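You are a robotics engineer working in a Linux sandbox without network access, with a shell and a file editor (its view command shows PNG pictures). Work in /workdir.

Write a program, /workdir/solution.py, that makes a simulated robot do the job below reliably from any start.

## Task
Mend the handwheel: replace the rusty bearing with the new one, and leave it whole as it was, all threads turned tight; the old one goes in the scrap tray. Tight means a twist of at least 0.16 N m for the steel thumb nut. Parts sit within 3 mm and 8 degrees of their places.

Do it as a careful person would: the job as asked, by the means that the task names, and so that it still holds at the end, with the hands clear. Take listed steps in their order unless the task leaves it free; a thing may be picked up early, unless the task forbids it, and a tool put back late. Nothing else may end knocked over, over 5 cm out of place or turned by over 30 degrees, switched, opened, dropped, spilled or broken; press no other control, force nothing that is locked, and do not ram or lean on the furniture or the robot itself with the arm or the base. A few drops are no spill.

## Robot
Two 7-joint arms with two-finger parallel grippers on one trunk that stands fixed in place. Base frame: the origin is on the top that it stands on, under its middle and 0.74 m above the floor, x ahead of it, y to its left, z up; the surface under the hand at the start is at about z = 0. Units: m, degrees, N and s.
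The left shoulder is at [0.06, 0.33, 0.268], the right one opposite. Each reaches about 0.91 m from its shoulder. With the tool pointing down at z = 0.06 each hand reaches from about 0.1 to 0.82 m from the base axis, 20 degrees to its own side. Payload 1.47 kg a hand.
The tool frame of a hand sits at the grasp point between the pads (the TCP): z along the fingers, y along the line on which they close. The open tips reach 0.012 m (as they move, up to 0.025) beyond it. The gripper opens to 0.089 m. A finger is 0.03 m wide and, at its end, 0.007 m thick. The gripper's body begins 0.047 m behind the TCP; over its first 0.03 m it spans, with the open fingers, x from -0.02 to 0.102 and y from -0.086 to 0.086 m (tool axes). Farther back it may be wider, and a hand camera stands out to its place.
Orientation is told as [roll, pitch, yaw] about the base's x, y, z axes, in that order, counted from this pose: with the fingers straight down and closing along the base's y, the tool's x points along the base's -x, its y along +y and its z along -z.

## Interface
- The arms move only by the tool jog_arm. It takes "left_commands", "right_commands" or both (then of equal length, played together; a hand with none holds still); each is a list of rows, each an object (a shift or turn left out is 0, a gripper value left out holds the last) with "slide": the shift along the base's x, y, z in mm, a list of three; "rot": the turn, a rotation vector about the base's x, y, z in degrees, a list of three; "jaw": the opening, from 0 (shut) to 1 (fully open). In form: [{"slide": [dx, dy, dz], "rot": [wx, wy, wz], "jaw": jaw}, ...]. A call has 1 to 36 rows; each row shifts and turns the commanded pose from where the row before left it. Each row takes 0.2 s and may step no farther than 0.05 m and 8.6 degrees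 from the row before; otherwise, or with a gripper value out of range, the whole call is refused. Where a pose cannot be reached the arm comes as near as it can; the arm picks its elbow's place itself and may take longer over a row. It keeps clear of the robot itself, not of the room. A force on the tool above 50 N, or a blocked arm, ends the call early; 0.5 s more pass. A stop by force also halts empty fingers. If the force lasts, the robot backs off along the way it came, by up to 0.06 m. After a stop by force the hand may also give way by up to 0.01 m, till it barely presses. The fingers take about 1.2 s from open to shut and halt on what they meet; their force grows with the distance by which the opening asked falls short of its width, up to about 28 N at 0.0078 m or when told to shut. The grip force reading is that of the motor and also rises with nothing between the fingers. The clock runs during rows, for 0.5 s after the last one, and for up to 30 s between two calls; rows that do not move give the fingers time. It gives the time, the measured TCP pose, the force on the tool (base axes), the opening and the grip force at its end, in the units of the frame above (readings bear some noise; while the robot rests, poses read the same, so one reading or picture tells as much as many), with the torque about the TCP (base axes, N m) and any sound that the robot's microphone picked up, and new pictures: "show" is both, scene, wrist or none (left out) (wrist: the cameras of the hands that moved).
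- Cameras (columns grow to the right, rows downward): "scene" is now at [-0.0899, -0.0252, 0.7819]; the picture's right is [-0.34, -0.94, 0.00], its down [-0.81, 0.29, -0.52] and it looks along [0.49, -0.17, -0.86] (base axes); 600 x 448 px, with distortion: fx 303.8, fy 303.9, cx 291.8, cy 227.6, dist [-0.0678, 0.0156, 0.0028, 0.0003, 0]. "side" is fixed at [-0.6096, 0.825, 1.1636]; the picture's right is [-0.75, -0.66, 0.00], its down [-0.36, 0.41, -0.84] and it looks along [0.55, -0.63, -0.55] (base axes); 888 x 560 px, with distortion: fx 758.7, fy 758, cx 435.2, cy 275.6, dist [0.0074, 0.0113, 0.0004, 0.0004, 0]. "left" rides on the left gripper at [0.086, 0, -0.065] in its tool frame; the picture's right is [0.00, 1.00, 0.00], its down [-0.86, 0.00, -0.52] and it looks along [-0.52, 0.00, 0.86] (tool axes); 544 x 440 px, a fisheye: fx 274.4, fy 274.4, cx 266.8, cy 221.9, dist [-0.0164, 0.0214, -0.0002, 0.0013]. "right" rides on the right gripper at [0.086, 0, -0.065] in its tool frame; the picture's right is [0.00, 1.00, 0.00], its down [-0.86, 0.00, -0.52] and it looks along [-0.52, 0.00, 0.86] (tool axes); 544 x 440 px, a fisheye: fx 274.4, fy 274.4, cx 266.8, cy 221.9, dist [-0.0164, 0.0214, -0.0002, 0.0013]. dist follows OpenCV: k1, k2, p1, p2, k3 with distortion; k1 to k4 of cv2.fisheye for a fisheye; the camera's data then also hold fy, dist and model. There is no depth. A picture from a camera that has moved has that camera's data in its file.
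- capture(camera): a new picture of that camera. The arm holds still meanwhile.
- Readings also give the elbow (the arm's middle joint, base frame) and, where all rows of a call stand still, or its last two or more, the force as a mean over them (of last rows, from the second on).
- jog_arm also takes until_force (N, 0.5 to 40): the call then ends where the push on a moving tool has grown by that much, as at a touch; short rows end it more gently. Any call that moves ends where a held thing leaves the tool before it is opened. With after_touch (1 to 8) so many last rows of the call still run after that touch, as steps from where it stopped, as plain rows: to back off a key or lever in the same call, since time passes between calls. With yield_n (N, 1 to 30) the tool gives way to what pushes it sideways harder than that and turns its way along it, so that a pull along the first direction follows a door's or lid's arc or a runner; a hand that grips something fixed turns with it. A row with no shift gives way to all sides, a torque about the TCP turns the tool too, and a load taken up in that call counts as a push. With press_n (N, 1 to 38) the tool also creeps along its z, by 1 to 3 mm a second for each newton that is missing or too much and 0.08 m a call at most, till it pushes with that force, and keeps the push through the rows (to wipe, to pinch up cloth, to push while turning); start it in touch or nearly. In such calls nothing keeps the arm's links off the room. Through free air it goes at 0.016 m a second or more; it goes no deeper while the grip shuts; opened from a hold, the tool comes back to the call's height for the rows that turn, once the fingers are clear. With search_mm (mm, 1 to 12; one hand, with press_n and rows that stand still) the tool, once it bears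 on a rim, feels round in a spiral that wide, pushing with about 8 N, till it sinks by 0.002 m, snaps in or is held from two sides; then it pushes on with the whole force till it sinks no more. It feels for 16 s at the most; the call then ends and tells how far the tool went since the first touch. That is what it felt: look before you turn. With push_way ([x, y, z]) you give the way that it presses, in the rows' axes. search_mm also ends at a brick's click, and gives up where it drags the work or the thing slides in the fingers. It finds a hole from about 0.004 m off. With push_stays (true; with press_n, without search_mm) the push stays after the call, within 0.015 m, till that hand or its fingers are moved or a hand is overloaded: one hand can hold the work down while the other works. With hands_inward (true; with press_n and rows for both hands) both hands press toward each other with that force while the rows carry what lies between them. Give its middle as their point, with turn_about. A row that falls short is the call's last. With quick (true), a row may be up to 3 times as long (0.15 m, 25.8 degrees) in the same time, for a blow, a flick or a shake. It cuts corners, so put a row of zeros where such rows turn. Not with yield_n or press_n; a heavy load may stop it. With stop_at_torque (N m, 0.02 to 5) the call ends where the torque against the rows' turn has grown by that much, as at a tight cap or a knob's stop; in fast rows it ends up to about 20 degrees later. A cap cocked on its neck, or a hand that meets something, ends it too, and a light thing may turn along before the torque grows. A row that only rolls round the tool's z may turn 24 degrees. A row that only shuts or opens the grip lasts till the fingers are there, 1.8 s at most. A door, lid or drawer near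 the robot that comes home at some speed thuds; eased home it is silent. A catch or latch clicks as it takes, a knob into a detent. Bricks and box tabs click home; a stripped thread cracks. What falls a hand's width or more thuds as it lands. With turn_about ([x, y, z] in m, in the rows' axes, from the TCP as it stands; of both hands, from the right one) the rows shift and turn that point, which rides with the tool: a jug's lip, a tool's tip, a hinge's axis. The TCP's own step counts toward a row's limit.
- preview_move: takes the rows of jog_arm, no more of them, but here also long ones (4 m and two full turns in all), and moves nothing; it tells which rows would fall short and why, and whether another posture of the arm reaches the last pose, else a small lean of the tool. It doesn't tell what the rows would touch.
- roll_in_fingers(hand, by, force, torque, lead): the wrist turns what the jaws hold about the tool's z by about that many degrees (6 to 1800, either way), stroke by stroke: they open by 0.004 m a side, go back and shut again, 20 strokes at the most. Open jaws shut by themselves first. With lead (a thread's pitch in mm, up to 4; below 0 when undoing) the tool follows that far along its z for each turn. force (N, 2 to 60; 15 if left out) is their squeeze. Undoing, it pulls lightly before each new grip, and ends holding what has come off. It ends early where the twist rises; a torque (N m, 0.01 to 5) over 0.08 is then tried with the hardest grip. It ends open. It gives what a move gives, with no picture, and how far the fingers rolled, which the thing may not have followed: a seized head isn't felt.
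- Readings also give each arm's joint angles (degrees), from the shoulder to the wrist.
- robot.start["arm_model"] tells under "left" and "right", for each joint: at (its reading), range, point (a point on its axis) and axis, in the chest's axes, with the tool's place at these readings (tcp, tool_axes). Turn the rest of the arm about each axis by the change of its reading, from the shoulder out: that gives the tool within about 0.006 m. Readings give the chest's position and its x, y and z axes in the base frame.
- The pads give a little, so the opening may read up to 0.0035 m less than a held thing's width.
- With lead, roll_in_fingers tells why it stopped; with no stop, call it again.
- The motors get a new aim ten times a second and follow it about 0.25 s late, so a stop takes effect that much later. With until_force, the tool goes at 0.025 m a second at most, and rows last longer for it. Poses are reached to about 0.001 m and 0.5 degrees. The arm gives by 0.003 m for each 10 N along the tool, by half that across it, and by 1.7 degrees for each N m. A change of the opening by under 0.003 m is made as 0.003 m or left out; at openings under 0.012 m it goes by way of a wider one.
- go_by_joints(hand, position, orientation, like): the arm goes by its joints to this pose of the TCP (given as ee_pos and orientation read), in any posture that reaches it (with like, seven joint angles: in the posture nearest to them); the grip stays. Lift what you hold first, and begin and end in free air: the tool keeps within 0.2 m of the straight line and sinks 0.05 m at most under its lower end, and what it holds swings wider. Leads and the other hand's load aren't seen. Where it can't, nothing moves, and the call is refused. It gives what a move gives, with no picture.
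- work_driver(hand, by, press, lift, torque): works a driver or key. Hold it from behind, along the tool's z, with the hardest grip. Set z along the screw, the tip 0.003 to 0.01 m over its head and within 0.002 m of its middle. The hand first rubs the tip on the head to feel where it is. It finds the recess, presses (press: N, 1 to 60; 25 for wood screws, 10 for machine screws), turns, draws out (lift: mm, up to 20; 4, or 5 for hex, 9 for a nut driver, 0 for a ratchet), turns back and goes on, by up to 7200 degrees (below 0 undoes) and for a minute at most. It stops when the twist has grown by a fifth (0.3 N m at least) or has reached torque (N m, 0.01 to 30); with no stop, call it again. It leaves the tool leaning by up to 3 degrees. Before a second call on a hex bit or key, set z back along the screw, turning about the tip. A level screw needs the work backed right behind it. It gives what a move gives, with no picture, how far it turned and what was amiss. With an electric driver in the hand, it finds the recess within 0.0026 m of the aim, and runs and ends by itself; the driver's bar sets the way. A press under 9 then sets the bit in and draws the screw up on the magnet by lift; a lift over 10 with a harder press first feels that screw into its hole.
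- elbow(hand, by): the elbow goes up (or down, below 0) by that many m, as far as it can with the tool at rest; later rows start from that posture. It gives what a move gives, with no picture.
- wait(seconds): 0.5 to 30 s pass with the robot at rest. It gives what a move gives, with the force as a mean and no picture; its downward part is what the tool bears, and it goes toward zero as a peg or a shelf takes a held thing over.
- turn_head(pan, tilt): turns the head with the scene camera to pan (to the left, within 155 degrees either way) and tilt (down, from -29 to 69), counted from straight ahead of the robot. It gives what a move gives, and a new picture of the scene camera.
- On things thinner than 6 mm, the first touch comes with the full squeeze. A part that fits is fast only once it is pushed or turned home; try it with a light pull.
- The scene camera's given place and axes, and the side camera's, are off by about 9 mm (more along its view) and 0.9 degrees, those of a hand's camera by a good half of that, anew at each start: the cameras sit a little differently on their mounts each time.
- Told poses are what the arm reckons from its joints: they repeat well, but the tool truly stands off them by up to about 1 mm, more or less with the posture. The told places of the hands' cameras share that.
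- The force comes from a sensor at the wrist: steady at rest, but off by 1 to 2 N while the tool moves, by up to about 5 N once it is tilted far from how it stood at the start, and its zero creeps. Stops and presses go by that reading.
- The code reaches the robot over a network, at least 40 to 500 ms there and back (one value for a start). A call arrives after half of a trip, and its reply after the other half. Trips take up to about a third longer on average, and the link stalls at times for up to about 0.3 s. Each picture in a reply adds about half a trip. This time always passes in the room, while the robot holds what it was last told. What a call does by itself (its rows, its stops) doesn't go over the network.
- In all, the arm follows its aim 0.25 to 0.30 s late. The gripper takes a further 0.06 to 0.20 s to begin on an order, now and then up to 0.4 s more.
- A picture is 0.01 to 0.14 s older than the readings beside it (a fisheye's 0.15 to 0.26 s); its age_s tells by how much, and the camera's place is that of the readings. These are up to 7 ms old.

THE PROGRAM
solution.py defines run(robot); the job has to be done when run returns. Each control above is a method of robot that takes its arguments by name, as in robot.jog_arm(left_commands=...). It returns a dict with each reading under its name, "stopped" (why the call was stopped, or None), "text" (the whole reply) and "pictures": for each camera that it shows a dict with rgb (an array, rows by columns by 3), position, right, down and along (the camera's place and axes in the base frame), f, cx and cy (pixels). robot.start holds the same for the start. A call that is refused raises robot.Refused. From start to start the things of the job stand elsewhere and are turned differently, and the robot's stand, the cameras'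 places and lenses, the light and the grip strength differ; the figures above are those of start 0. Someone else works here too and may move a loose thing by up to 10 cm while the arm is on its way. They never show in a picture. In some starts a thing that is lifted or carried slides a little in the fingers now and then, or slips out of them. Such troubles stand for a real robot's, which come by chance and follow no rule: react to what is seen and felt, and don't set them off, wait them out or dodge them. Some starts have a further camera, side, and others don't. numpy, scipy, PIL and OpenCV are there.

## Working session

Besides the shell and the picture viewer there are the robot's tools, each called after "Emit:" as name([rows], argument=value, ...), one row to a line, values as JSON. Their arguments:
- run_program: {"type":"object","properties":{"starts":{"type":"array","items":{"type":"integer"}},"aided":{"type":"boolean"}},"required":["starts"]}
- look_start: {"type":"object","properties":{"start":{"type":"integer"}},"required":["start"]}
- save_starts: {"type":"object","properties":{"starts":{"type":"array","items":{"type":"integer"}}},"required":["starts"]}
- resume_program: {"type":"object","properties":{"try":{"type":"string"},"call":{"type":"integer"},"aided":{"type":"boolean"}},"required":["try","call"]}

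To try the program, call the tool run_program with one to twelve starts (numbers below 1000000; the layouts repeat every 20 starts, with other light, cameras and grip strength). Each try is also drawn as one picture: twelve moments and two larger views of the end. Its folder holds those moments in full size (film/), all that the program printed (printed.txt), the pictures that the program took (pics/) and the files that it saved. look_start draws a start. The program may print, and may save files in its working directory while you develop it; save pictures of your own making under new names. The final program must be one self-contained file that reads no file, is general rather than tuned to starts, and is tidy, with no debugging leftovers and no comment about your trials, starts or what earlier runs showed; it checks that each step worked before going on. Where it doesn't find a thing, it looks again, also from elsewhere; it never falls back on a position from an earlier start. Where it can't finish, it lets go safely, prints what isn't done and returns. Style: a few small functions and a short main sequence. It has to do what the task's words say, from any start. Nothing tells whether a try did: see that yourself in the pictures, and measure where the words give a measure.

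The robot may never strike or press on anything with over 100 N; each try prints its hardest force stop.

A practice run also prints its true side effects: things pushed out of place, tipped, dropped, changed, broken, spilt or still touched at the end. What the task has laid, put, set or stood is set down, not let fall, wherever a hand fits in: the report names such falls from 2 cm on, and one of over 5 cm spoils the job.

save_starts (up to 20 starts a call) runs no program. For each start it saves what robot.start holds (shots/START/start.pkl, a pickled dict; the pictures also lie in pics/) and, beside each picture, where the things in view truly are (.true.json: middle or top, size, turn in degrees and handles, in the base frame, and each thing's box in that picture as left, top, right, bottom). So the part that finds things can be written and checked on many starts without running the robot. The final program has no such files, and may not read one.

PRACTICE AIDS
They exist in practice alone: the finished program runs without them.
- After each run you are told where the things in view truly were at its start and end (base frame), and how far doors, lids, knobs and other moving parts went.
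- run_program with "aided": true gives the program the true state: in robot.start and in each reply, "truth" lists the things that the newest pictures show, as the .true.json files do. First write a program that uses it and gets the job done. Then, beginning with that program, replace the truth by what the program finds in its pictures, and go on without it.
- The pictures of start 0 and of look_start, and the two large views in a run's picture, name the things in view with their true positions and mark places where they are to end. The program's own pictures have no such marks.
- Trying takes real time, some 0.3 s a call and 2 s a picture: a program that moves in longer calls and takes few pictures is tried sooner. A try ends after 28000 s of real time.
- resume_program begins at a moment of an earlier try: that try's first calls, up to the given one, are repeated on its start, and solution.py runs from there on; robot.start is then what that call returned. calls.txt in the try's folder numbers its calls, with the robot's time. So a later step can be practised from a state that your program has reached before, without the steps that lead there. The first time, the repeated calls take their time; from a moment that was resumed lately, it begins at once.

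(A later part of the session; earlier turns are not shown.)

View /workdir/v/a.png

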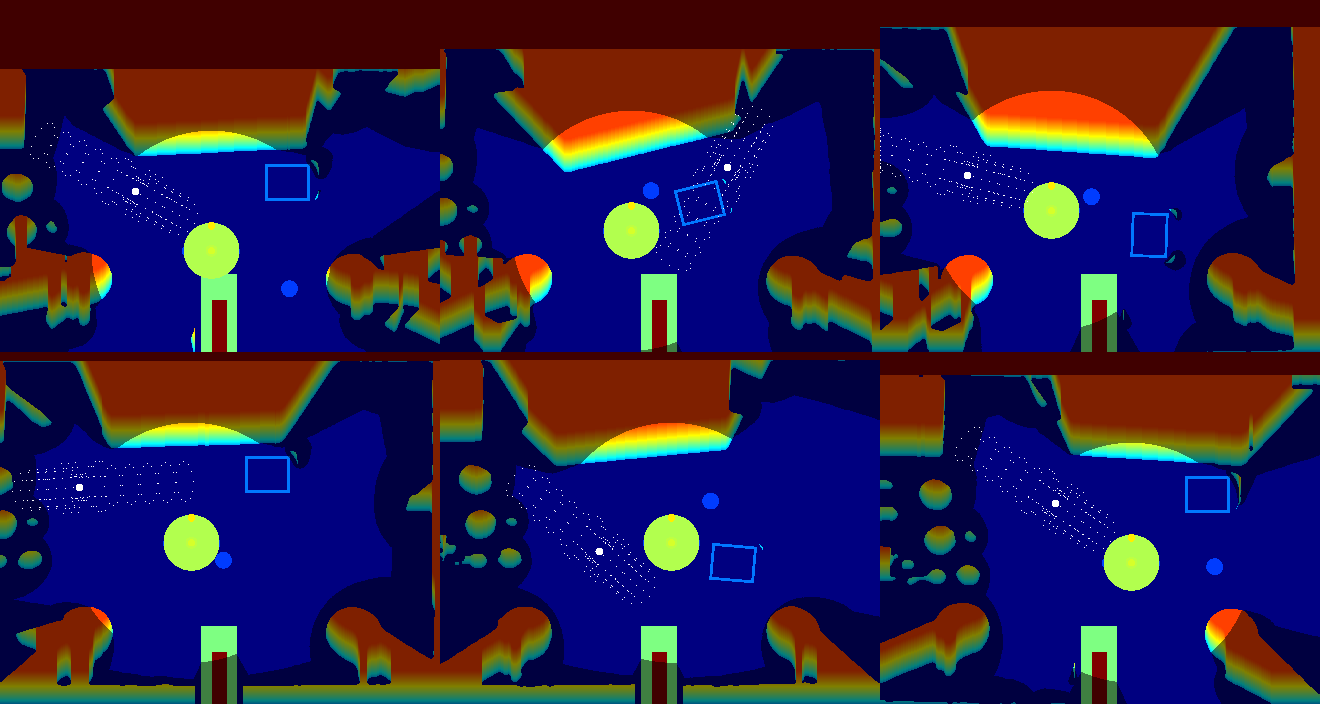

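```bash
cd /workdir && wc -l main.py && sed -n 1,380p main.py
```

```text
1018 main.py
"""Mend the handwheel: strip the spindle, scrap the rusty bearing and build it up again on the new one.

The left arm does the work by its wrist camera, with the right arm raised out of its way.
Lengths are in m, angles in degrees and places in the base frame.
"""
from contextlib import suppress
from dataclasses import dataclass, replace
from itertools import chain, product
from operator import itemgetter

import cv2
import numpy as np
from scipy.optimize import least_squares
from scipy.spatial.transform import Rotation

UP = np.array([0.0, 0.0, 1.0])
SHOULDER = np.array([0.06, 0.33, 0.268])
RIGHT_SHOULDER = SHOULDER * [1, -1, 1]
TRAVEL = 0.21      # height of the hand at which a carried part clears the handwheel
OVERHEAD = 0.31    # height of the hand at which it clears everything on the bench
STUD_TOP = 0.138
TRAY_FLOOR = 0.004
LEAD = 0.00125     # of the nut's thread
STROKE = 220       # turn of the wrist for each grip on the nut
TIGHT = 0.25       # N m, safely over the 0.16 asked for
ROCK = -25, 65     # leans of the hand that give a part a quarter turn
SWINGS = np.arange(-135, 136, 15)    # turns of the wrist that are tried
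LOOKOUTS = np.array([[0.30, 0.0], [0.30, -0.12], [0.34, 0.20], [0.20, -0.14], [0.38, 0.06], [0.42, 0.40], [0.38, -0.24]])
CELL = 0.0025
GRID = np.mgrid[-0.12:0.76:CELL, -0.55:0.55:CELL, 0:1][..., 0].transpose(1, 2, 0)

# Middle and spread of each colour: logs of red/green, blue/green and brightness, less those of the table.
TABLE = (0, 0, 0), (0.09, 0.09, 0.6)
STEEL = (0.2, 0.15, 0.85), (0.11, 0.11, 0.8)
BRASS = (0.35, -0.6, 0.5), (0.15, 0.6, 1.1)
RED = (0.8, 0.06, -0.25), (0.3, 0.14, 0.65)
BLACK = (0.19, 0.19, -0.2), (0.11, 0.13, 0.7)
RUST = (0.8, -0.37, -0.45), (0.28, 0.27, 0.7)
OCHRE = (0.47, -0.9, 0.1), (0.13, 0.55, 0.75)


class Trouble(Exception):
    """A step did not work out."""


class Mishap(Trouble):
    """Something that is worth another try."""


class Missed(Mishap):
    """The hand did not get where it should."""


class NoRoom(Trouble):
    """The hand does not fit in."""


# ---------------------------------------------------------------- the things on the bench

def ring(radius, z=0.0, tube=0.0, n=48):
    """Outline of a circle: rows of point, tangent and the signed radius of a tube round it."""
    angle = np.linspace(0, 2 * np.pi, n, endpoint=False)
    c, s, zero = np.cos(angle), np.sin(angle), np.zeros(n)
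    return np.c_[radius * c, radius * s, zero + z, -s, c, zero, zero + tube]


def line(start, end, tube=0.0, n=10):
    return np.c_[np.linspace(start, end, n), np.tile(np.subtract(end, start), (n, 1)), np.full(n, tube)]


def wheel_outline():
    spokes = [heading(turn)[:, 0] for turn in (0, 120, 240)]
    return np.vstack([piece for side in (1, -1) for piece in (
        ring(0.0622, tube=side * 0.0078),
        line([0.0622, 0, 0.03], [0.0622, 0, 0.044], side * 0.007),
        *(line(0.024 * way, 0.05 * way, side * 0.006, 6) for way in spokes))])


def tray_outline():
    corners = np.array([[1, 1, 0], [-1, 1, 0], [-1, -1, 0], [1, -1, 0]]) * [0.055, 0.045, 0]
    return np.vstack([line(a, b, n=20)[2:-2] for a, b in zip(corners, np.roll(corners, 1, axis=0))])


@dataclass(eq=False)
class Thing:
    name: str
    colour: tuple
    face: tuple                  # inner and outer radius of its top face (the wheel: of its rim)
    radius: float
    height: float                # of that face over its foot
    seat: float = 0.0            # height of that face on the spindle
    depth: float = 0.0           # how far below that face the finger tips take it
    lean: float = 0.0            # of the hand, so that the palm stays off the spindle
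    keyed: bool = False          # whether it has to go back turned as it was
    outline: np.ndarray = None   # given for things that are not round
    underside: tuple = None      # radius and level of the rim that shows upside down, if the two sides differ
    top: np.ndarray = None       # where the middle of that face was last known to be
    turn: float = 0.0
    first_turn: float = None
    mounted: bool = False
    upturned: bool = False

    def __post_init__(self):
        self.round = self.outline is None
        self.beside = 1.08 * self.radius + 0.003                 # radius of a ring just outside it
        self.width = 2 * self.radius if self.round else 0.034    # the wheel is held by its hub,
        self.off_middle = 0.0 if self.round else 0.012           # in the gaps beside the crank's spoke

    def edges(self, eye):
        """The edges that show from this place, given in the thing's own axes."""
        if not self.round:
            return self.outline
        bore = self.face[0] - 0.0005
        foot, hole = ring(self.radius, 0.0005 - self.height), ring(bore, -self.height, n=24)
        crossing = hole[:, :2] + (eye[:2] - hole[:, :2]) * self.height / (eye[2] + self.height)
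        return np.vstack([self.rims(), foot[foot[:, :2] @ eye[:2] > self.radius ** 2],
                          hole[np.linalg.norm(crossing, axis=1) < bore]])

    def rims(self):
        return np.vstack([ring(*self.underside) if self.upturned else ring(self.face[1]), ring(self.face[0], n=24)])


def make_things():
    return (
        Thing("nut", STEEL, (0.005, 0.0154), 0.016, 0.0175, 0.145, 0.0135, underside=(0.0154, -0.0055)),
        Thing("washer", BRASS, (0.0051, 0.0145), 0.015, 0.005, 0.127, 0.006),
        Thing("wheel", RED, (0.056, 0.068), 0.07, 0.0168, 0.1128, 0.011, keyed=True, outline=wheel_outline()),
        Thing("dial", STEEL, (0.008, 0.0255), 0.029, 0.02, 0.096, 0.016, keyed=True, underside=(0.0285, 0)),
        Thing("collar", BLACK, (0.0082, 0.0145), 0.015, 0.012, 0.076, 0.0105),
        Thing("rusty bearing", RUST, (0.008, 0.0207), 0.021, 0.014, 0.064, 0.008, 30),
        Thing("new bearing", STEEL, (0.008, 0.0205), 0.021, 0.014, 0.064, 0.008, 30),
        Thing("tray", OCHRE, (0.022, 0.042), 0.068, 0.024, outline=tray_outline()))


# ---------------------------------------------------------------- seeing

def unit(v):
    return v / np.linalg.norm(v, axis=-1, keepdims=True)


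def apart(a, b):
    """Level distance between places."""
    return np.linalg.norm(a[..., :2] - b[..., :2], axis=-1)


def nearest_turn(yaw, to):
    return to + (yaw - to + 180) % 360 - 180


def log_colour(rgb):
    r, g, b = np.moveaxis(np.log(rgb + 6), -1, 0)
    return np.stack([r - g, b - g, g], axis=-1)


def project(picture, mount, points):
    """Pixels of points in a fisheye picture; mount corrects the camera's place, axes and focal length."""
    told = np.array([picture[key] for key in ("right", "down", "along")])
    local = ((points - picture["position"]) @ told.T - mount[:3]) @ Rotation.from_rotvec(mount[3:6]).as_matrix()
    r = np.hypot(local[..., 0], local[..., 1]) + 1e-9
    angle = np.arctan2(r, local[..., 2])
    scale = (1 + mount[6]) * angle / r * np.polyval([*picture["dist"][::-1], 1], angle ** 2)
    return local[..., :2] * scale[..., None] * [picture["f"], picture["fy"]] + [picture["cx"], picture["cy"]]


class View:
    """A picture of the wrist camera."""

    def __init__(self, picture, mount):
        self.picture, self.mount = picture, mount
        self.eye = picture["position"] + mount[:3] @ [picture[key] for key in ("right", "down", "along")]
        self.rgb = cv2.GaussianBlur(picture["rgb"].astype(np.float32), (0, 0), 0.7)
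        lit = log_colour(self.rgb[self.rgb[..., 1] > 25])
        tint = lit[:, :2].max(axis=1)
        self.table = np.median(lit[tint <= np.percentile(tint, 25)], axis=0)

    def colours(self, points):
        pixels = project(self.picture, self.mount, points).astype(np.float32)
        return cv2.remap(self.rgb, pixels, None, cv2.INTER_LINEAR)

    def likeness(self, colour, points):
        """How well the points show this colour, from 0 to 1."""
        off = (log_colour(self.colours(points)) - self.table - colour[0]) / colour[1]
        return np.clip(2.5 - 2 * abs(off).max(axis=-1), 0, 1)

    def shows(self, points):
        """Which points fall in the part of the picture that the black fingers leave free."""
        pixels = project(self.picture, self.mount, points)
        return (abs(pixels - [272, 120]) < [260, 120]).all(axis=-1) & (apart(pixels, np.array([272, 220])) < 300)

    def contrast(self, outline, tops, frames, pixels):
        """Mean strength of the edges along an outline, for each of several poses."""
        points = tops[:, None] + outline[:, :3] @ frames.transpose(0, 2, 1)
        rays = points - self.eye
        across = unit(np.cross(outline[:, 3:6] @ frames.transpose(0, 2, 1), rays))
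        step = pixels * np.linalg.norm(rays, axis=-1, keepdims=True) / self.picture["f"]
        a, b = (self.colours(points + across * (outline[:, 6:] + side * step)) for side in (1, -1))
        return np.sqrt(np.linalg.norm(a - b, axis=-1)).mean(axis=1)

    def fit(self, thing, top, frame, spans, axes=np.eye(3), n=11):
        """Lay a thing's outline on the picture, within spans of three shifts, a pitch and a turn."""
        steps = [np.linspace(-span, span, n if span else 1) for span in spans]
        grid, best = np.stack(np.meshgrid(*steps), axis=-1).reshape(-1, 5), np.zeros(5)
        coarse = 1.5 * max(spans[:3]) / n * self.picture["f"] / np.linalg.norm(top - self.eye)
        outline = thing.edges((self.eye - top) @ frame)
        for zoom in 0.4 ** np.arange(4):
            tries = best + zoom * grid
            frames = frame @ Rotation.from_euler("YZ", tries[:, 3:], degrees=True).as_matrix()
            scores = self.contrast(outline, top + tries[:, :3] @ axes, frames, max(1, zoom * coarse))
            best = tries[scores.argmax()]
        return top + best[:3] @ axes, best[3], best[4]

    def match(self, thing, top):
        """How well a level thing at this place explains the colours there."""
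        face = np.stack([top + ring(r)[:, :3] for r in np.linspace(*thing.face, 6)[1:-1]])
        beside = ring(thing.beside)[None, :, :3]
        beside[beside @ (self.eye - top) > 0, 2] -= thing.height * thing.round
        return self.likeness(thing.colour, face).mean() - self.likeness(thing.colour, top + beside).mean()

    def locate(self, thing, top, turn):
        """Match, place and turn of a thing that lies close to the given ones."""
        top, _, more = self.fit(thing, top, heading(turn), (0.008, 0.008, 0, 0, 0 if thing.round else 8), n=15)
        return self.match(thing, top), top, turn + more

    def side_up(self, part):
        """Whether a part close by lies upside down, and its place as such."""
        fits = []
        for upturned, weight in (False, 1), (True, 1.15):
            guess = replace(part, upturned=upturned)
            top = self.fit(guess, part.top, np.eye(3), (0.006, 0.006, 0, 0, 0))[0]
            fits.append((weight * self.contrast(guess.rims(), top[None], np.eye(3)[None], 1)[0], upturned, top))
        return max(fits, key=itemgetter(0))[1:]

    def numerals(self, dial, top):
        """The turn nearest to the dial's own at which a numeral stands on its side; there are ten all round."""
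        angles = np.arctan2(*(self.eye - top)[1::-1]) + np.radians(np.arange(-54, 55))
        arc = top + dial.radius * np.c_[np.cos(angles), np.sin(angles), 0 * angles]
        shade = log_colour(self.colours(arc - np.linspace(0.011, 0.015, 5)[:, None, None] * UP))[..., 2].mean(axis=0)
        phase = np.angle(np.diff(shade, 2) * np.hanning(len(angles) - 2) @ np.exp(10j * angles[1:-1]), deg=True)
        return nearest_turn(phase, 10 * dial.turn) / 10

    def find(self, thing, z, region):
        """Match, place and turn of what is most like a thing in a region, with its face at this height."""
        r = np.hypot(*np.mgrid[-34:35, -34:35]) * CELL
        face, beside = (thing.face[0] < r) & (r < thing.face[1]), abs(r - thing.beside) < CELL
        score = cv2.filter2D(self.likeness(thing.colour, GRID + z * UP), -1, face / face.sum() - beside / beside.sum())
        score *= disc(self.eye, 0.48) & (self.shows(GRID + z * UP) | (thing.colour is not BLACK))
        top, turn = GRID[region][score[region].argmax()] + z * UP, thing.turn
        if not thing.round:
            top = self.fit(thing, top, np.eye(3), (0.006, 0.006, 0, 0, 0))[0] if thing.keyed else top
            turn = self.fit(thing, top, np.eye(3), (0, 0, 0, 0, 180), n=121)[2]
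        if thing.name == "wheel":
            crank = np.linspace([0.0622, 0, 0.015], [0.0622, 0, 0.048], 12)[None]
            turn = min(turn + np.array([0, 120, 240]), key=lambda t: self.colours(top + crank @ heading(t).T).mean())
        return self.locate(thing, top, turn)


def spot(thing, views, bare, region):
    """Strength and place of the patch of a thing's colour on the bare table that the views best agree on."""
    patches = []
    for z in np.arange(0.005, 0.04, 0.008):
        points, votes, voters = GRID + z * UP, 0, 1
        for view in views:
            behind = view.eye + (points - view.eye) / (1 - z / view.eye[2])
            shown = view.shows(points) & bare[cells(behind)]
            votes, voters = votes + shown * view.likeness(thing.colour, points), voters + shown
        inner, outer = (cv2.GaussianBlur(votes / voters, (0, 0), size * thing.radius / CELL) for size in (0.4, 1.5))
        score = (inner - outer)[region]
        patches.append((score.max(), points[region][score.argmax()]))
    return max(patches, key=itemgetter(0))


def calibrate(views, wheel, nut):
    """The camera's mount and the spindle's place, from views of the handwheel all round."""
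    marks = []
    for view in views:
        rim = view.fit(wheel, wheel.top, heading(wheel.turn), (0.014, 0.014, 0.01, 0, 0))[0]
        head = view.fit(nut, rim + (nut.seat - wheel.seat) * UP, np.eye(3), (0.003, 0.003, 0, 0, 0))[0]
        for thing, top in (wheel, rim), (nut, head):
            points = ring(thing.face[1], n=8)[:, :3] if thing is wheel else np.zeros((4, 3))
            marks.append((view.picture, points + thing.seat * UP, project(view.picture, view.mount, top + points)))

    def misfit(x):
        off = [project(picture, x[:7], points + [*x[7:], 0]) - seen for picture, points, seen in marks]
        return np.r_[np.concatenate(off).ravel(), x[:7] / [0.004, 0.004, 0.004, 0.01, 0.01, 0.01, 0.01]]

    result = least_squares(misfit, np.r_[views[0].mount, wheel.top[:2]], x_scale=0.001, loss="soft_l1")
    return result.x[:7], np.r_[result.x[7:], 0], np.median(abs(result.fun))


# ---------------------------------------------------------------- moving

def heading(yaw):
    return Rotation.from_rotvec(np.multiply.outer(yaw, UP), degrees=True).as_matrix()


def attitude(yaw, lean):
    """Axes of the tool; a lean raises its camera."""
    return heading(yaw) @ Rotation.from_rotvec([0, lean, 0], degrees=True).as_matrix() * [-1, 1, -1]


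def outward(place):
    """The yaw at which the wrist is in the middle of its range, with the hand at this place."""
    return 180 + np.degrees(np.arctan2(place[..., 1] - SHOULDER[1], place[..., 0] - SHOULDER[0]))


def strain(places, yaws, lean):
    """How awkward poses are: the wrist close to a shoulder, back by the mast or far out, twisted or folded."""
    wrists = places - 0.247 * attitude(yaws, lean)[..., 2]
    near = np.linalg.norm(wrists - SHOULDER, axis=1)
    far = np.linalg.norm(wrists + (TRAVEL - places[:, 2:]) * UP - SHOULDER, axis=1)
    swings = np.radians(yaws - outward(places))
    return np.maximum(0, [0.1 * (0.33 - near), 0.25 - near, 0.3 * (0.28 - apart(wrists, RIGHT_SHOULDER)),
                          0.3 * (0.1 - wrists[:, 0]), far - 0.66, 0.001 * abs(swings), 0.02 * (abs(swings) - 1.9),
                          0.0004 * lean * np.cos(swings)]).sum(axis=0)


def tip_reach(gap):
    return np.interp(gap, [0, 0.03, 0.042, 0.058, 0.07, 0.089], [0.025, 0.0247, 0.0237, 0.0213, 0.0184, 0.012])


def rise(by):
    return {"slide": [0, 0, float(1000 * by)]}


def jaws(gap):
    return {"jaw": min(gap / 0.089, 1.0)}


def roll(by, step=22):
    n = int(np.ceil(abs(by) / step))
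    return [{"rot": [0, 0, float(by / n)]}] * n


def raise_right_arm(robot):
    """Stand the right arm up over its shoulder, facing straight ahead, where it is off the walls."""
    model = robot.start["arm_model"]["right"]
    joints = [0, -25, 0, 55, 0, 70, robot.start["right_joint angles"][6]]
    place, axes = np.array(model["tcp"]), np.array(model["tool_axes"])
    for point, axis, at, joint in reversed(list(zip(model["point"], model["axis"], model["at"], joints))):
        turn = Rotation.from_rotvec(np.multiply(axis, joint - at), degrees=True)
        place, axes = turn.apply(place - point) + point, turn.apply(axes)
    angles = Rotation.from_matrix(axes.T * [-1, 1, -1]).as_euler("xyz", degrees=True)
    reply = robot.go_by_joints(hand="right", position=(place + SHOULDER[2] * UP).tolist(),
                               orientation=angles.tolist(), like=joints)
    if reply["stopped"]:
        raise Trouble(f"the right arm did not get out of the way: {reply['stopped']}")


@dataclass
class Grip:
    """How a part sits in the hand."""
    part: Thing
    point: np.ndarray    # the middle of its top face, in the tool's axes
    lean: float          # the hand's lean at which it is level
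    gap: float           # the opening that the fingers need room for
    twist: float = 0.0   # its turn less the hand's yaw

    @classmethod
    def planned(cls, part, lean=0.0):
        """Leaning fingers take a part nearer to their low corner, which has to stay off the table."""
        aside = lean and np.clip(0.015 - (part.height - part.depth) / abs(np.sin(np.radians(lean))), 0, 0.012)
        tips = np.array([-np.sign(lean) * aside, 0, tip_reach(part.width)])
        return cls(part, tips + [-part.off_middle, 0, part.depth] @ attitude(0, lean), lean, part.width + 0.012)

    def hand_for(self, top, yaw):
        return top - attitude(yaw, self.lean) @ self.point


class Hand:
    """The left hand: its readings, its moves and its camera."""

    def __init__(self, robot):
        self.robot, self.mount, self.grip, self.shunned = robot, np.zeros(7), None, []
        self.fixed = np.zeros(GRID.shape[:2])    # heights of all that stays put on the bench
        self.read(robot.start)

    def read(self, reply):
        self.joints = reply["left_joint angles"]
        self.place = np.array(reply["left_ee_pos"])
        self.tilt, self.lean, yaw = reply["left_orientation"]
```

```bash
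cd /workdir && sed -n 380,740p main.py
```

```text
        self.tilt, self.lean, yaw = reply["left_orientation"]
        self.yaw = nearest_turn(yaw, 180 + self.joints[6] - self.joints[0] - self.joints[2])
        self.axes = Rotation.from_euler("xyz", reply["left_orientation"], degrees=True).as_matrix() * [-1, 1, -1]
        self.gap, self.torque = reply["left_finger_gap"], reply["left_moment"][2]
        if self.grip and self.gap < self.grip.part.width - 0.005:
            raise Mishap(f"the {self.part_with().name} slipped out of the fingers")
        return reply["stopped"]

    def jog(self, rows, **options):
        """Play rows; tells whether something stopped them."""
        return any(self.read(self.robot.jog_arm(left_commands=rows[i:i + 36], **options))
                   for i in range(0, len(rows), 36))

    def rows_via(self, poses, step=0.03, angle=8):
        """Rows that lead through poses of place, yaw and lean."""
        rows, at, start = [], self.place, [self.tilt, self.lean, self.yaw]
        for place, yaw, lean in poses:
            end = np.array([0, lean, yaw])
            n = int(max(np.linalg.norm(place - at) / step, np.linalg.norm(end - start) / angle)) + 1
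            way = Rotation.from_euler("xyz", np.linspace(start, end, n + 1), degrees=True)
            rows += [{"slide": (1000 * (place - at) / n).tolist(), "rot": turn.tolist()}
                     for turn in (way[1:] * way[:-1].inv()).as_rotvec(degrees=True)]
            at, start = place, end
        return rows

    def move(self, place, yaw, lean):
        """Go through free air."""
        for _ in range(2):
            stopped = self.jog(self.rows_via([(place, yaw, lean)]) + [{}])
            if not stopped and np.linalg.norm(self.place - place) < 0.004 and abs(self.yaw - yaw) < 3:
                return
        self.shun(place, yaw)

    def shun(self, place, yaw):
        """Give up on a pose, and keep away from it from now on."""
        self.shunned.append((place, yaw))
        raise Missed(f"the hand did not get to {place.round(3)}")

    def has_room(self, poses):
        """Whether a way through these poses keeps clear of all that a higher one would clear."""
        ends = np.array([np.r_[pose] for pose in poses])
        steps = np.linspace(ends[:-1], ends[1:], 20).reshape(-1, 5)
        points = np.array([step[:3] + hand_points(0.07) @ attitude(*step[3:]).T for step in steps])
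        return room(self.fixed * (self.fixed < OVERHEAD), points).min() > 0.01

    def route(self, place, yaw, lean):
        """Poses that lead up, across and down to a place, if need be turning at the open middle of the bench.

        Empty if the arm cannot follow any such way.
        """
        for z, direct in product(sorted((TRAVEL, OVERHEAD), key=lambda z: abs(z - place[2])), (True, False)):
            via = [] if direct else [(np.r_[LOOKOUTS[0], z], self.yaw, self.lean), (np.r_[LOOKOUTS[0], z], yaw, lean)]
            poses = [(np.r_[self.place[:2], z], self.yaw, self.lean), *via, (np.r_[place[:2], z], yaw, lean)]
            if z >= OVERHEAD or self.has_room(poses):
                poses = poses[int(abs(self.place[2] - z) < 0.005):] + [(place, yaw, lean)] * int(abs(place[2] - z) > 0.005)
                if "every row is in reach" in self.robot.preview_move(left_commands=self.rows_via(poses, 0.1, 30))["text"]:
                    return poses
        return []

    def travel(self, place, yaw, lean, z=TRAVEL):
        """Go over a place, and bring the elbow up again if it has swung out."""
        poses = self.route(np.r_[place[:2], z], yaw, lean)
        if not poses:
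            raise NoRoom(f"the arm finds no way to {place.round(3)}")
        for pose in poses:
            self.move(*pose)
        if abs(self.joints[2]) > 36:
            self.read(self.robot.elbow(hand="left", by=0.2))

    def unwind(self):
        """If the upper arm has rolled over, roll it back by drawing the hand in with the elbow lowered."""
        if abs(self.joints[2]) > 90:
            far, near = np.array([[0.39, -0.11, 0.35], [0.28, 0.04, 0.35]])
            self.travel(far, outward(far), self.lean, far[2])
            self.read(self.robot.elbow(hand="left", by=-0.04))
            self.move(near, outward(near), self.lean)
            self.read(self.robot.elbow(hand="left", by=0.2))

    def feel(self, place, force, step=0.003):
        """Go slowly, keeping the hand's attitude; tells whether it touched something first."""
        n = int(np.linalg.norm(place - self.place) / step) + 1
        return self.jog([{"slide": (1000 * (place - self.place) / n).tolist()}] * n, until_force=force)

    def look(self):
        return View(self.robot.capture(camera="left")["pictures"]["left"], self.mount)

    def hold(self, part):
        """Shut the fingers on a part and note how it sits in them."""
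        self.jog([jaws(0)])
        if abs(self.gap - part.width) > 0.003:
            raise Missed(f"the fingers missed the {part.name}")
        point = (part.top - self.place) @ self.axes * [1, 0, 1]
        self.grip = Grip(part, point, self.lean, part.width + 0.012, part.turn - self.yaw)

    def held_top(self):
        return self.place + self.axes @ self.grip.point

    def check_grip(self):
        """See how the part sits in the fingers now, as it may have slid down or sagged."""
        view, grip = self.look(), self.grip
        spans = (0.003 if grip.lean > 15 else 0, 0, 0.008, 0 if grip.part.round else 10, 0)
        frame = self.axes @ attitude(0, grip.lean).T
        top, pitch, _ = view.fit(grip.part, self.held_top(), frame, spans, frame.T)
        grip.point = (top - self.place) @ self.axes
        grip.lean -= pitch if abs(pitch) > 2 else 0
        return view

    def part_with(self):
        """Note where and how the part leaves the hand."""
        part = self.grip.part
        part.top, part.turn, self.grip = self.held_top(), self.yaw + self.grip.twist, None
        return part

    def let_go(self):
        """Open the fingers and rise off the part."""
        self.jog([jaws(self.part_with().width + 0.012)])
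        self.move(np.r_[self.place[:2], TRAVEL], self.yaw, self.lean)


# ---------------------------------------------------------------- room on the bench

def cells(points):
    """Indices of the grid's cells under points."""
    index = np.clip(np.rint((points - GRID[0, 0])[..., :2] / CELL), 0, np.subtract(GRID.shape[:2], 1)).astype(int)
    return index[..., 0], index[..., 1]


def disc(middle, radius):
    return apart(GRID, middle) < radius


def box(middle, turn, half):
    return np.all(abs((GRID[..., :2] - middle[:2]) @ heading(turn)[:2, :2]) < half, axis=-1)


def fixed_heights(views, axis, loose):
    """Heights of all that stays put: what hides the table rises like a leaning leaflet, or as a wall if right across."""
    covered = np.array([view.likeness(TABLE, GRID) < 0.2 for view in views])
    shown = np.array([view.shows(GRID) for view in views]) & ~disc(axis, 0.12)
    hidden = covered.all(axis=0) | ((covered & shown).sum(axis=0) > 0.6 * shown.sum(axis=0))
    hidden = cv2.medianBlur(hidden.astype(np.uint8), 5).astype(bool)
    for thing in loose:
        hidden &= ~disc(thing.top, thing.radius + 0.012)
    hidden &= ~box([-0.02, 0], 0, [0.1, 0.06])
    stand = hidden & disc(axis, 0.1)
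    run = (hidden & ~stand).astype(float)
    for i in range(1, len(run)):
        run[i] *= run[i - 1] + 1
    heights = np.where(run > 0, np.minimum(0.03 + 2.8 * CELL * run, 0.265), 0.015 * stand)
    heights[(hidden.mean(axis=1) > 0.95) & (GRID[:, 0, 0] > axis[0])] = 0.4
    return np.max([heights, 0.1 * box([-0.025, 0], 0, [0.1, 0.045]), 0.4 * box([-0.06, 0], 0, [0.07, 0.02])], axis=0)


def hand_points(gap):
    """Points on the outside of the open hand, in the tool's axes."""
    layers = [(0.015, gap / 2 + 0.007, tip_reach(gap)), (0.015, gap / 2 + 0.013, 0), (0.015, gap / 2 + 0.03, -0.025),
              (0.02, gap / 2 + 0.042, -0.047)]
    fingers = [(i * x, j * y, z) for x, y, z in layers for i in (-1, 0, 1) for j in (-1, 1)]
    camera = [(x, y, z) for x in (0.04, 0.07, 0.102) for y in (-0.025, 0.025) for z in (-0.047, -0.08)]
    return np.vstack([fingers, camera, *(ring(0.05, z, n=12)[:, :3] for z in np.linspace(-0.08, -0.28, 5))])


def room(heights, points):
    """Level distance from each point to the nearest thing that reaches up to it."""
    levels = np.stack([cv2.distanceTransform((heights <= z).astype(np.uint8), cv2.DIST_L2, 5)
                       for z in np.arange(0, 0.3, 0.01)])
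    level = np.clip((points[..., 2] - 0.003) / 0.01, 0, len(levels) - 1).astype(int)
    return CELL * levels[(level, *cells(points))]


# ---------------------------------------------------------------- the job

class Job:
    def __init__(self, robot):
        self.hand = Hand(robot)
        self.things = make_things()
        self.nut, self.washer, self.wheel, self.dial, self.collar, self.rusty, self.new, self.tray = self.things
        self.axis = None
        self.open = None     # where parts are looked for: the farther out, the wider a berth other things get
        self.vacant = []     # places where a lost part has been looked for from close by

    def lookouts(self, place):
        """Views of the bench from one lookout after another, the nearest to a place first."""
        for swing in -90, 90:
            for lookout in LOOKOUTS[np.argsort(apart(LOOKOUTS, place))]:
                with suppress(NoRoom):
                    self.hand.travel(lookout, outward(lookout) + swing, 25, OVERHEAD)
                    yield self.hand.look()

    def search(self, thing, z=None, views=()):
        """Find a thing in the given views or from the lookouts; a part that does not lie flat is freed."""
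        for _ in range(4):
            last, seen = LOOKOUTS[0] if thing.top is None else thing.top, []
            if thing.top is None or thing is self.tray:
                region = disc(last, 0.45)
            else:
                region = room(self.heights(thing, True) + ~self.open, GRID) > min(thing.radius, 0.02) - 0.005
                for place in self.vacant:
                    region &= ~disc(place, 0.025)
            for group in chain([views] if views else [], ([view] for view in self.lookouts(last))):
                match, top, turn = max((view.find(thing, z or thing.height, region) for view in group), key=itemgetter(0))
                if match > 0.65:
                    thing.top, thing.turn = top, turn
                    return
                seen += group
            if not (thing.round and seen and self.lies_askew(thing, seen)):
                break
            self.free(thing)
            views = ()
        raise Trouble(f"the {thing.name} is nowhere to be seen")

    def lies_askew(self, part, views):
        """Look over the patches of the part's colour in these views; tells whether one of them is the part."""
        taken = ~self.open | (self.hand.fixed > 0) | (GRID[..., 0] < -0.03)
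        for other in self.things:
            if other is not part and (other.round or other is self.tray and part is self.washer):
                taken |= disc(other.top, other.radius)
        bare = room(taken, GRID) > 0.008
        unchecked = bare & disc(part.top, 0.5)
        for _ in range(5):
            top, close = spot(part, views, bare, unchecked)[1], []
            unchecked &= ~disc(top, 0.05)
            with suppress(NoRoom):
                for swing in -100, 0, 100:
                    self.hand.travel(top, outward(top) + swing, 0, OVERHEAD)
                    close.append(self.hand.look())
                strength, top = spot(part, close, bare, bare & disc(top, 0.04))
                if strength > 0.25:
                    part.top = top
                    return True
        return False

    def free(self, part):
        """Get a loose part into the open: take the wheel away if it is in the way, or else drag the part."""
        wheel, self.vacant = self.wheel, []
        if apart(part.top, wheel.top) > wheel.radius + (0.05 if wheel.mounted else part.radius):
            return self.drag(part)
        if not wheel.mounted:
            return self.carry(wheel, self.park)
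        above = [other for other in (self.washer, wheel) if other.mounted]
        for other in above:
            self.carry(other, self.park)
        self.search(part)
        self.carry(part, self.park)
        for other in reversed(above):
            self.carry(other, self.mount)

    def drag(self, part):
        """Draw a part a short way into the open, under the tips of the shut fingers."""
        hand, start = self.hand, np.r_[part.top[:2], 0]
        around = disc(start, 0.04) & ~disc(start, 0.035)
        way = unit(GRID[around][room(self.heights(part, False), GRID[around]).argmax()] - start)
        start, grip = start - 0.4 * part.radius * way, Grip(part, tip_reach(0) * UP, 0, 0)
        yaw = self.plan(grip, start + 0.04 * UP, np.degrees(np.arctan2(way[1], way[0])) + np.array([90, 270]))[1]
        hand.travel(start, yaw, 0)
        hand.jog([jaws(0)])
        hand.move(grip.hand_for(start + 0.07 * UP, yaw), yaw, 0)
        hand.feel(grip.hand_for(start, yaw), 2, 0.002)
        hand.jog([{"slide": (4 * way).tolist()}] * 11, press_n=3)
        hand.move(np.r_[hand.place[:2], TRAVEL], yaw, 0)
        hand.jog([jaws(part.width + 0.016)])

    def sight(self, thing):
        """See a loose thing from where the hand is; gives the view if it still was about where it had been."""
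        view, was = self.hand.look(), thing.top
        match, top, turn = view.locate(thing, was, thing.turn)
        if match > (0.7 if thing.round else 0.55):
            thing.top, thing.turn, self.vacant = top, turn, []
            return view
        self.search(thing, views=[view])
        self.vacant.append(was)

    def see_on_spindle(self, wheel):
        """Look for the wheel along the spindle and note how it sits; tells whether it is there."""
        self.hand.travel(self.axis, outward(self.axis) - 90, 0)
        view = self.hand.look()
        tops = self.axis + np.arange(wheel.seat, STUD_TOP + wheel.height, 0.002)[:, None] * UP
        top = max(tops, key=lambda top: view.match(wheel, top))
        top, _, turn = view.fit(wheel, top, heading(wheel.first_turn), (0, 0, 0.005, 0, 45), n=31)
        if view.match(wheel, top) < 0.6:
            return False
        wheel.top = self.axis + (wheel.seat if top[2] < wheel.seat + 0.004 else top[2]) * UP
        wheel.turn = wheel.first_turn + turn
        return True

    def feel_on_spindle(self, part):
        """Feel for a round part from above with narrow fingers and note how it sits; tells whether it is there."""
        hand, grip, seat = self.hand, Grip.planned(part, part.lean), self.axis + part.seat * UP
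        yaw = self.plan(grip, seat, on_spindle=True)[1]
        place = grip.hand_for(seat, yaw)
        place[2] = part.seat - (hand_points(0.022) @ attitude(yaw, grip.lean).T)[:, 2].min()
        hand.travel(place, yaw, grip.lean)
        hand.jog([jaws(0.022)])
        there = hand.feel(place - 0.004 * UP, 3)
        if there:
            part.top = seat + (hand.place[2] - place[2]) * (hand.place[2] > place[2] + 0.002) * UP
        hand.move(np.r_[place[:2], TRAVEL], yaw, grip.lean)
        return there

    def survey(self):
        """Find the handwheel, calibrate the camera on it and map the bench."""
        hand, wheel, pictures = self.hand, self.wheel, []
        hand.jog([jaws(0.089)])
        self.search(wheel, wheel.seat)
        for z, swing in (OVERHEAD, -120), (OVERHEAD, -40), (OVERHEAD, 40), (OVERHEAD, 120), (0.2, 110), (0.2, 0), (0.2, -110):
            hand.move(np.r_[wheel.top[:2], z], outward(wheel.top) + swing, 0)
            pictures.append(hand.look().picture)
        for _ in range(2):
            hand.mount, self.axis, misfit = calibrate([View(p, hand.mount) for p in pictures], wheel, self.nut)
            for part in self.things[:6]:
                part.top, part.mounted = self.axis + part.seat * UP, True
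        views = [View(picture, hand.mount) for picture in pictures]
        match, _, wheel.turn = views[-2].locate(wheel, wheel.top, wheel.turn)
        if misfit > 1.5 or match < 0.55:
            raise Trouble("the views of the handwheel do not agree")
        wheel.first_turn = wheel.turn
        self.search(self.tray, views=views[:4])
        self.search(self.new, views=views[:4])
        hand.fixed = fixed_heights(views, self.axis, (self.tray, self.new))
        self.open = room(hand.fixed, GRID) > 0.5 * (apart(GRID, self.axis) - 0.3)
        grip = Grip.planned(self.rusty, self.rusty.lean)
        top, yaw = self.plan(grip, self.tray.top + 0.02 * UP)
        hand.travel(grip.hand_for(top, yaw), yaw, grip.lean)
        self.search(self.tray, views=[hand.look()])

    def heights(self, but, on_spindle):
        """Heights of what is in the way of the hand."""
        tray, discs = self.tray, [] if on_spindle else [(self.axis, 0.032, 0.05), (self.axis, 0.009, STUD_TOP)]
        for part in self.things[:-1]:
            if part is not but and not (on_spindle and part.mounted):
                discs.append((part.top, part.radius, part.top[2] + (0.008 if part is self.wheel else 0)))
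        if self.wheel is not but:
            crank = self.wheel.top + heading(self.wheel.turn) @ [0.0622, 0, 0.052]
            discs.append((crank, 0.01, crank[2]))
        walls = box(tray.top, tray.turn, [0.056, 0.046]) & ~box(tray.top, tray.turn, [0.049, 0.039])
        return np.max([self.hand.fixed, tray.height * walls, *(z * disc(middle, radius) for middle, radius, z in discs)], axis=0)

    def plan(self, grip, tops, yaws=None, on_spindle=False, leans=()):
        """Of these places for a part's top, the one and the yaw with most room that the arm reaches easily."""
        self.hand.unwind()
        part, tops, leans = grip.part, np.reshape(tops, (-1, 3)), (grip.lean, *leans)
        hull = [(hand_points(grip.gap) - grip.point) @ attitude(0, lean).T for lean in leans]
        if len(tops) > 1:
            hull += [ring(part.radius * share, -part.height, n=20)[:, :3] for share in (0.1, 0.4, 0.7, 1)]
        if yaws is None:
            options = [(top, outward(top) + swing) for top in tops for swing in SWINGS]
        else:
            options = [(top, nearest_turn(yaw, outward(top))) for top in tops for yaw in yaws]
        tops, yaws = (np.array(column) for column in zip(*options))
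        places = grip.hand_for(tops, yaws)
        free = room(self.heights(part, on_spindle), tops[:, None] + np.vstack(hull) @ heading(-yaws)).min(axis=1)
        cost = np.max([strain(places, yaws, lean) for lean in leans], axis=0) + 0.04 * apart(tops, self.axis)
        cost -= np.interp(free, [0, 0.03, 0.06], [0, 0.03, 0.036])
        for place, yaw in self.hand.shunned:
            cost += 0.03 * (apart(places, place) < 0.04) * (abs(yaws - yaw) < 35)
        for i in np.argsort(cost + (free <= CELL))[:12]:
            if free[i] > CELL and all(self.hand.route(places[i], yaws[i], lean) for lean in leans):
                return tops[i], yaws[i]
        raise NoRoom(f"the hand finds no room for the {part.name}")

    def clear_of_stud(self, part):
```

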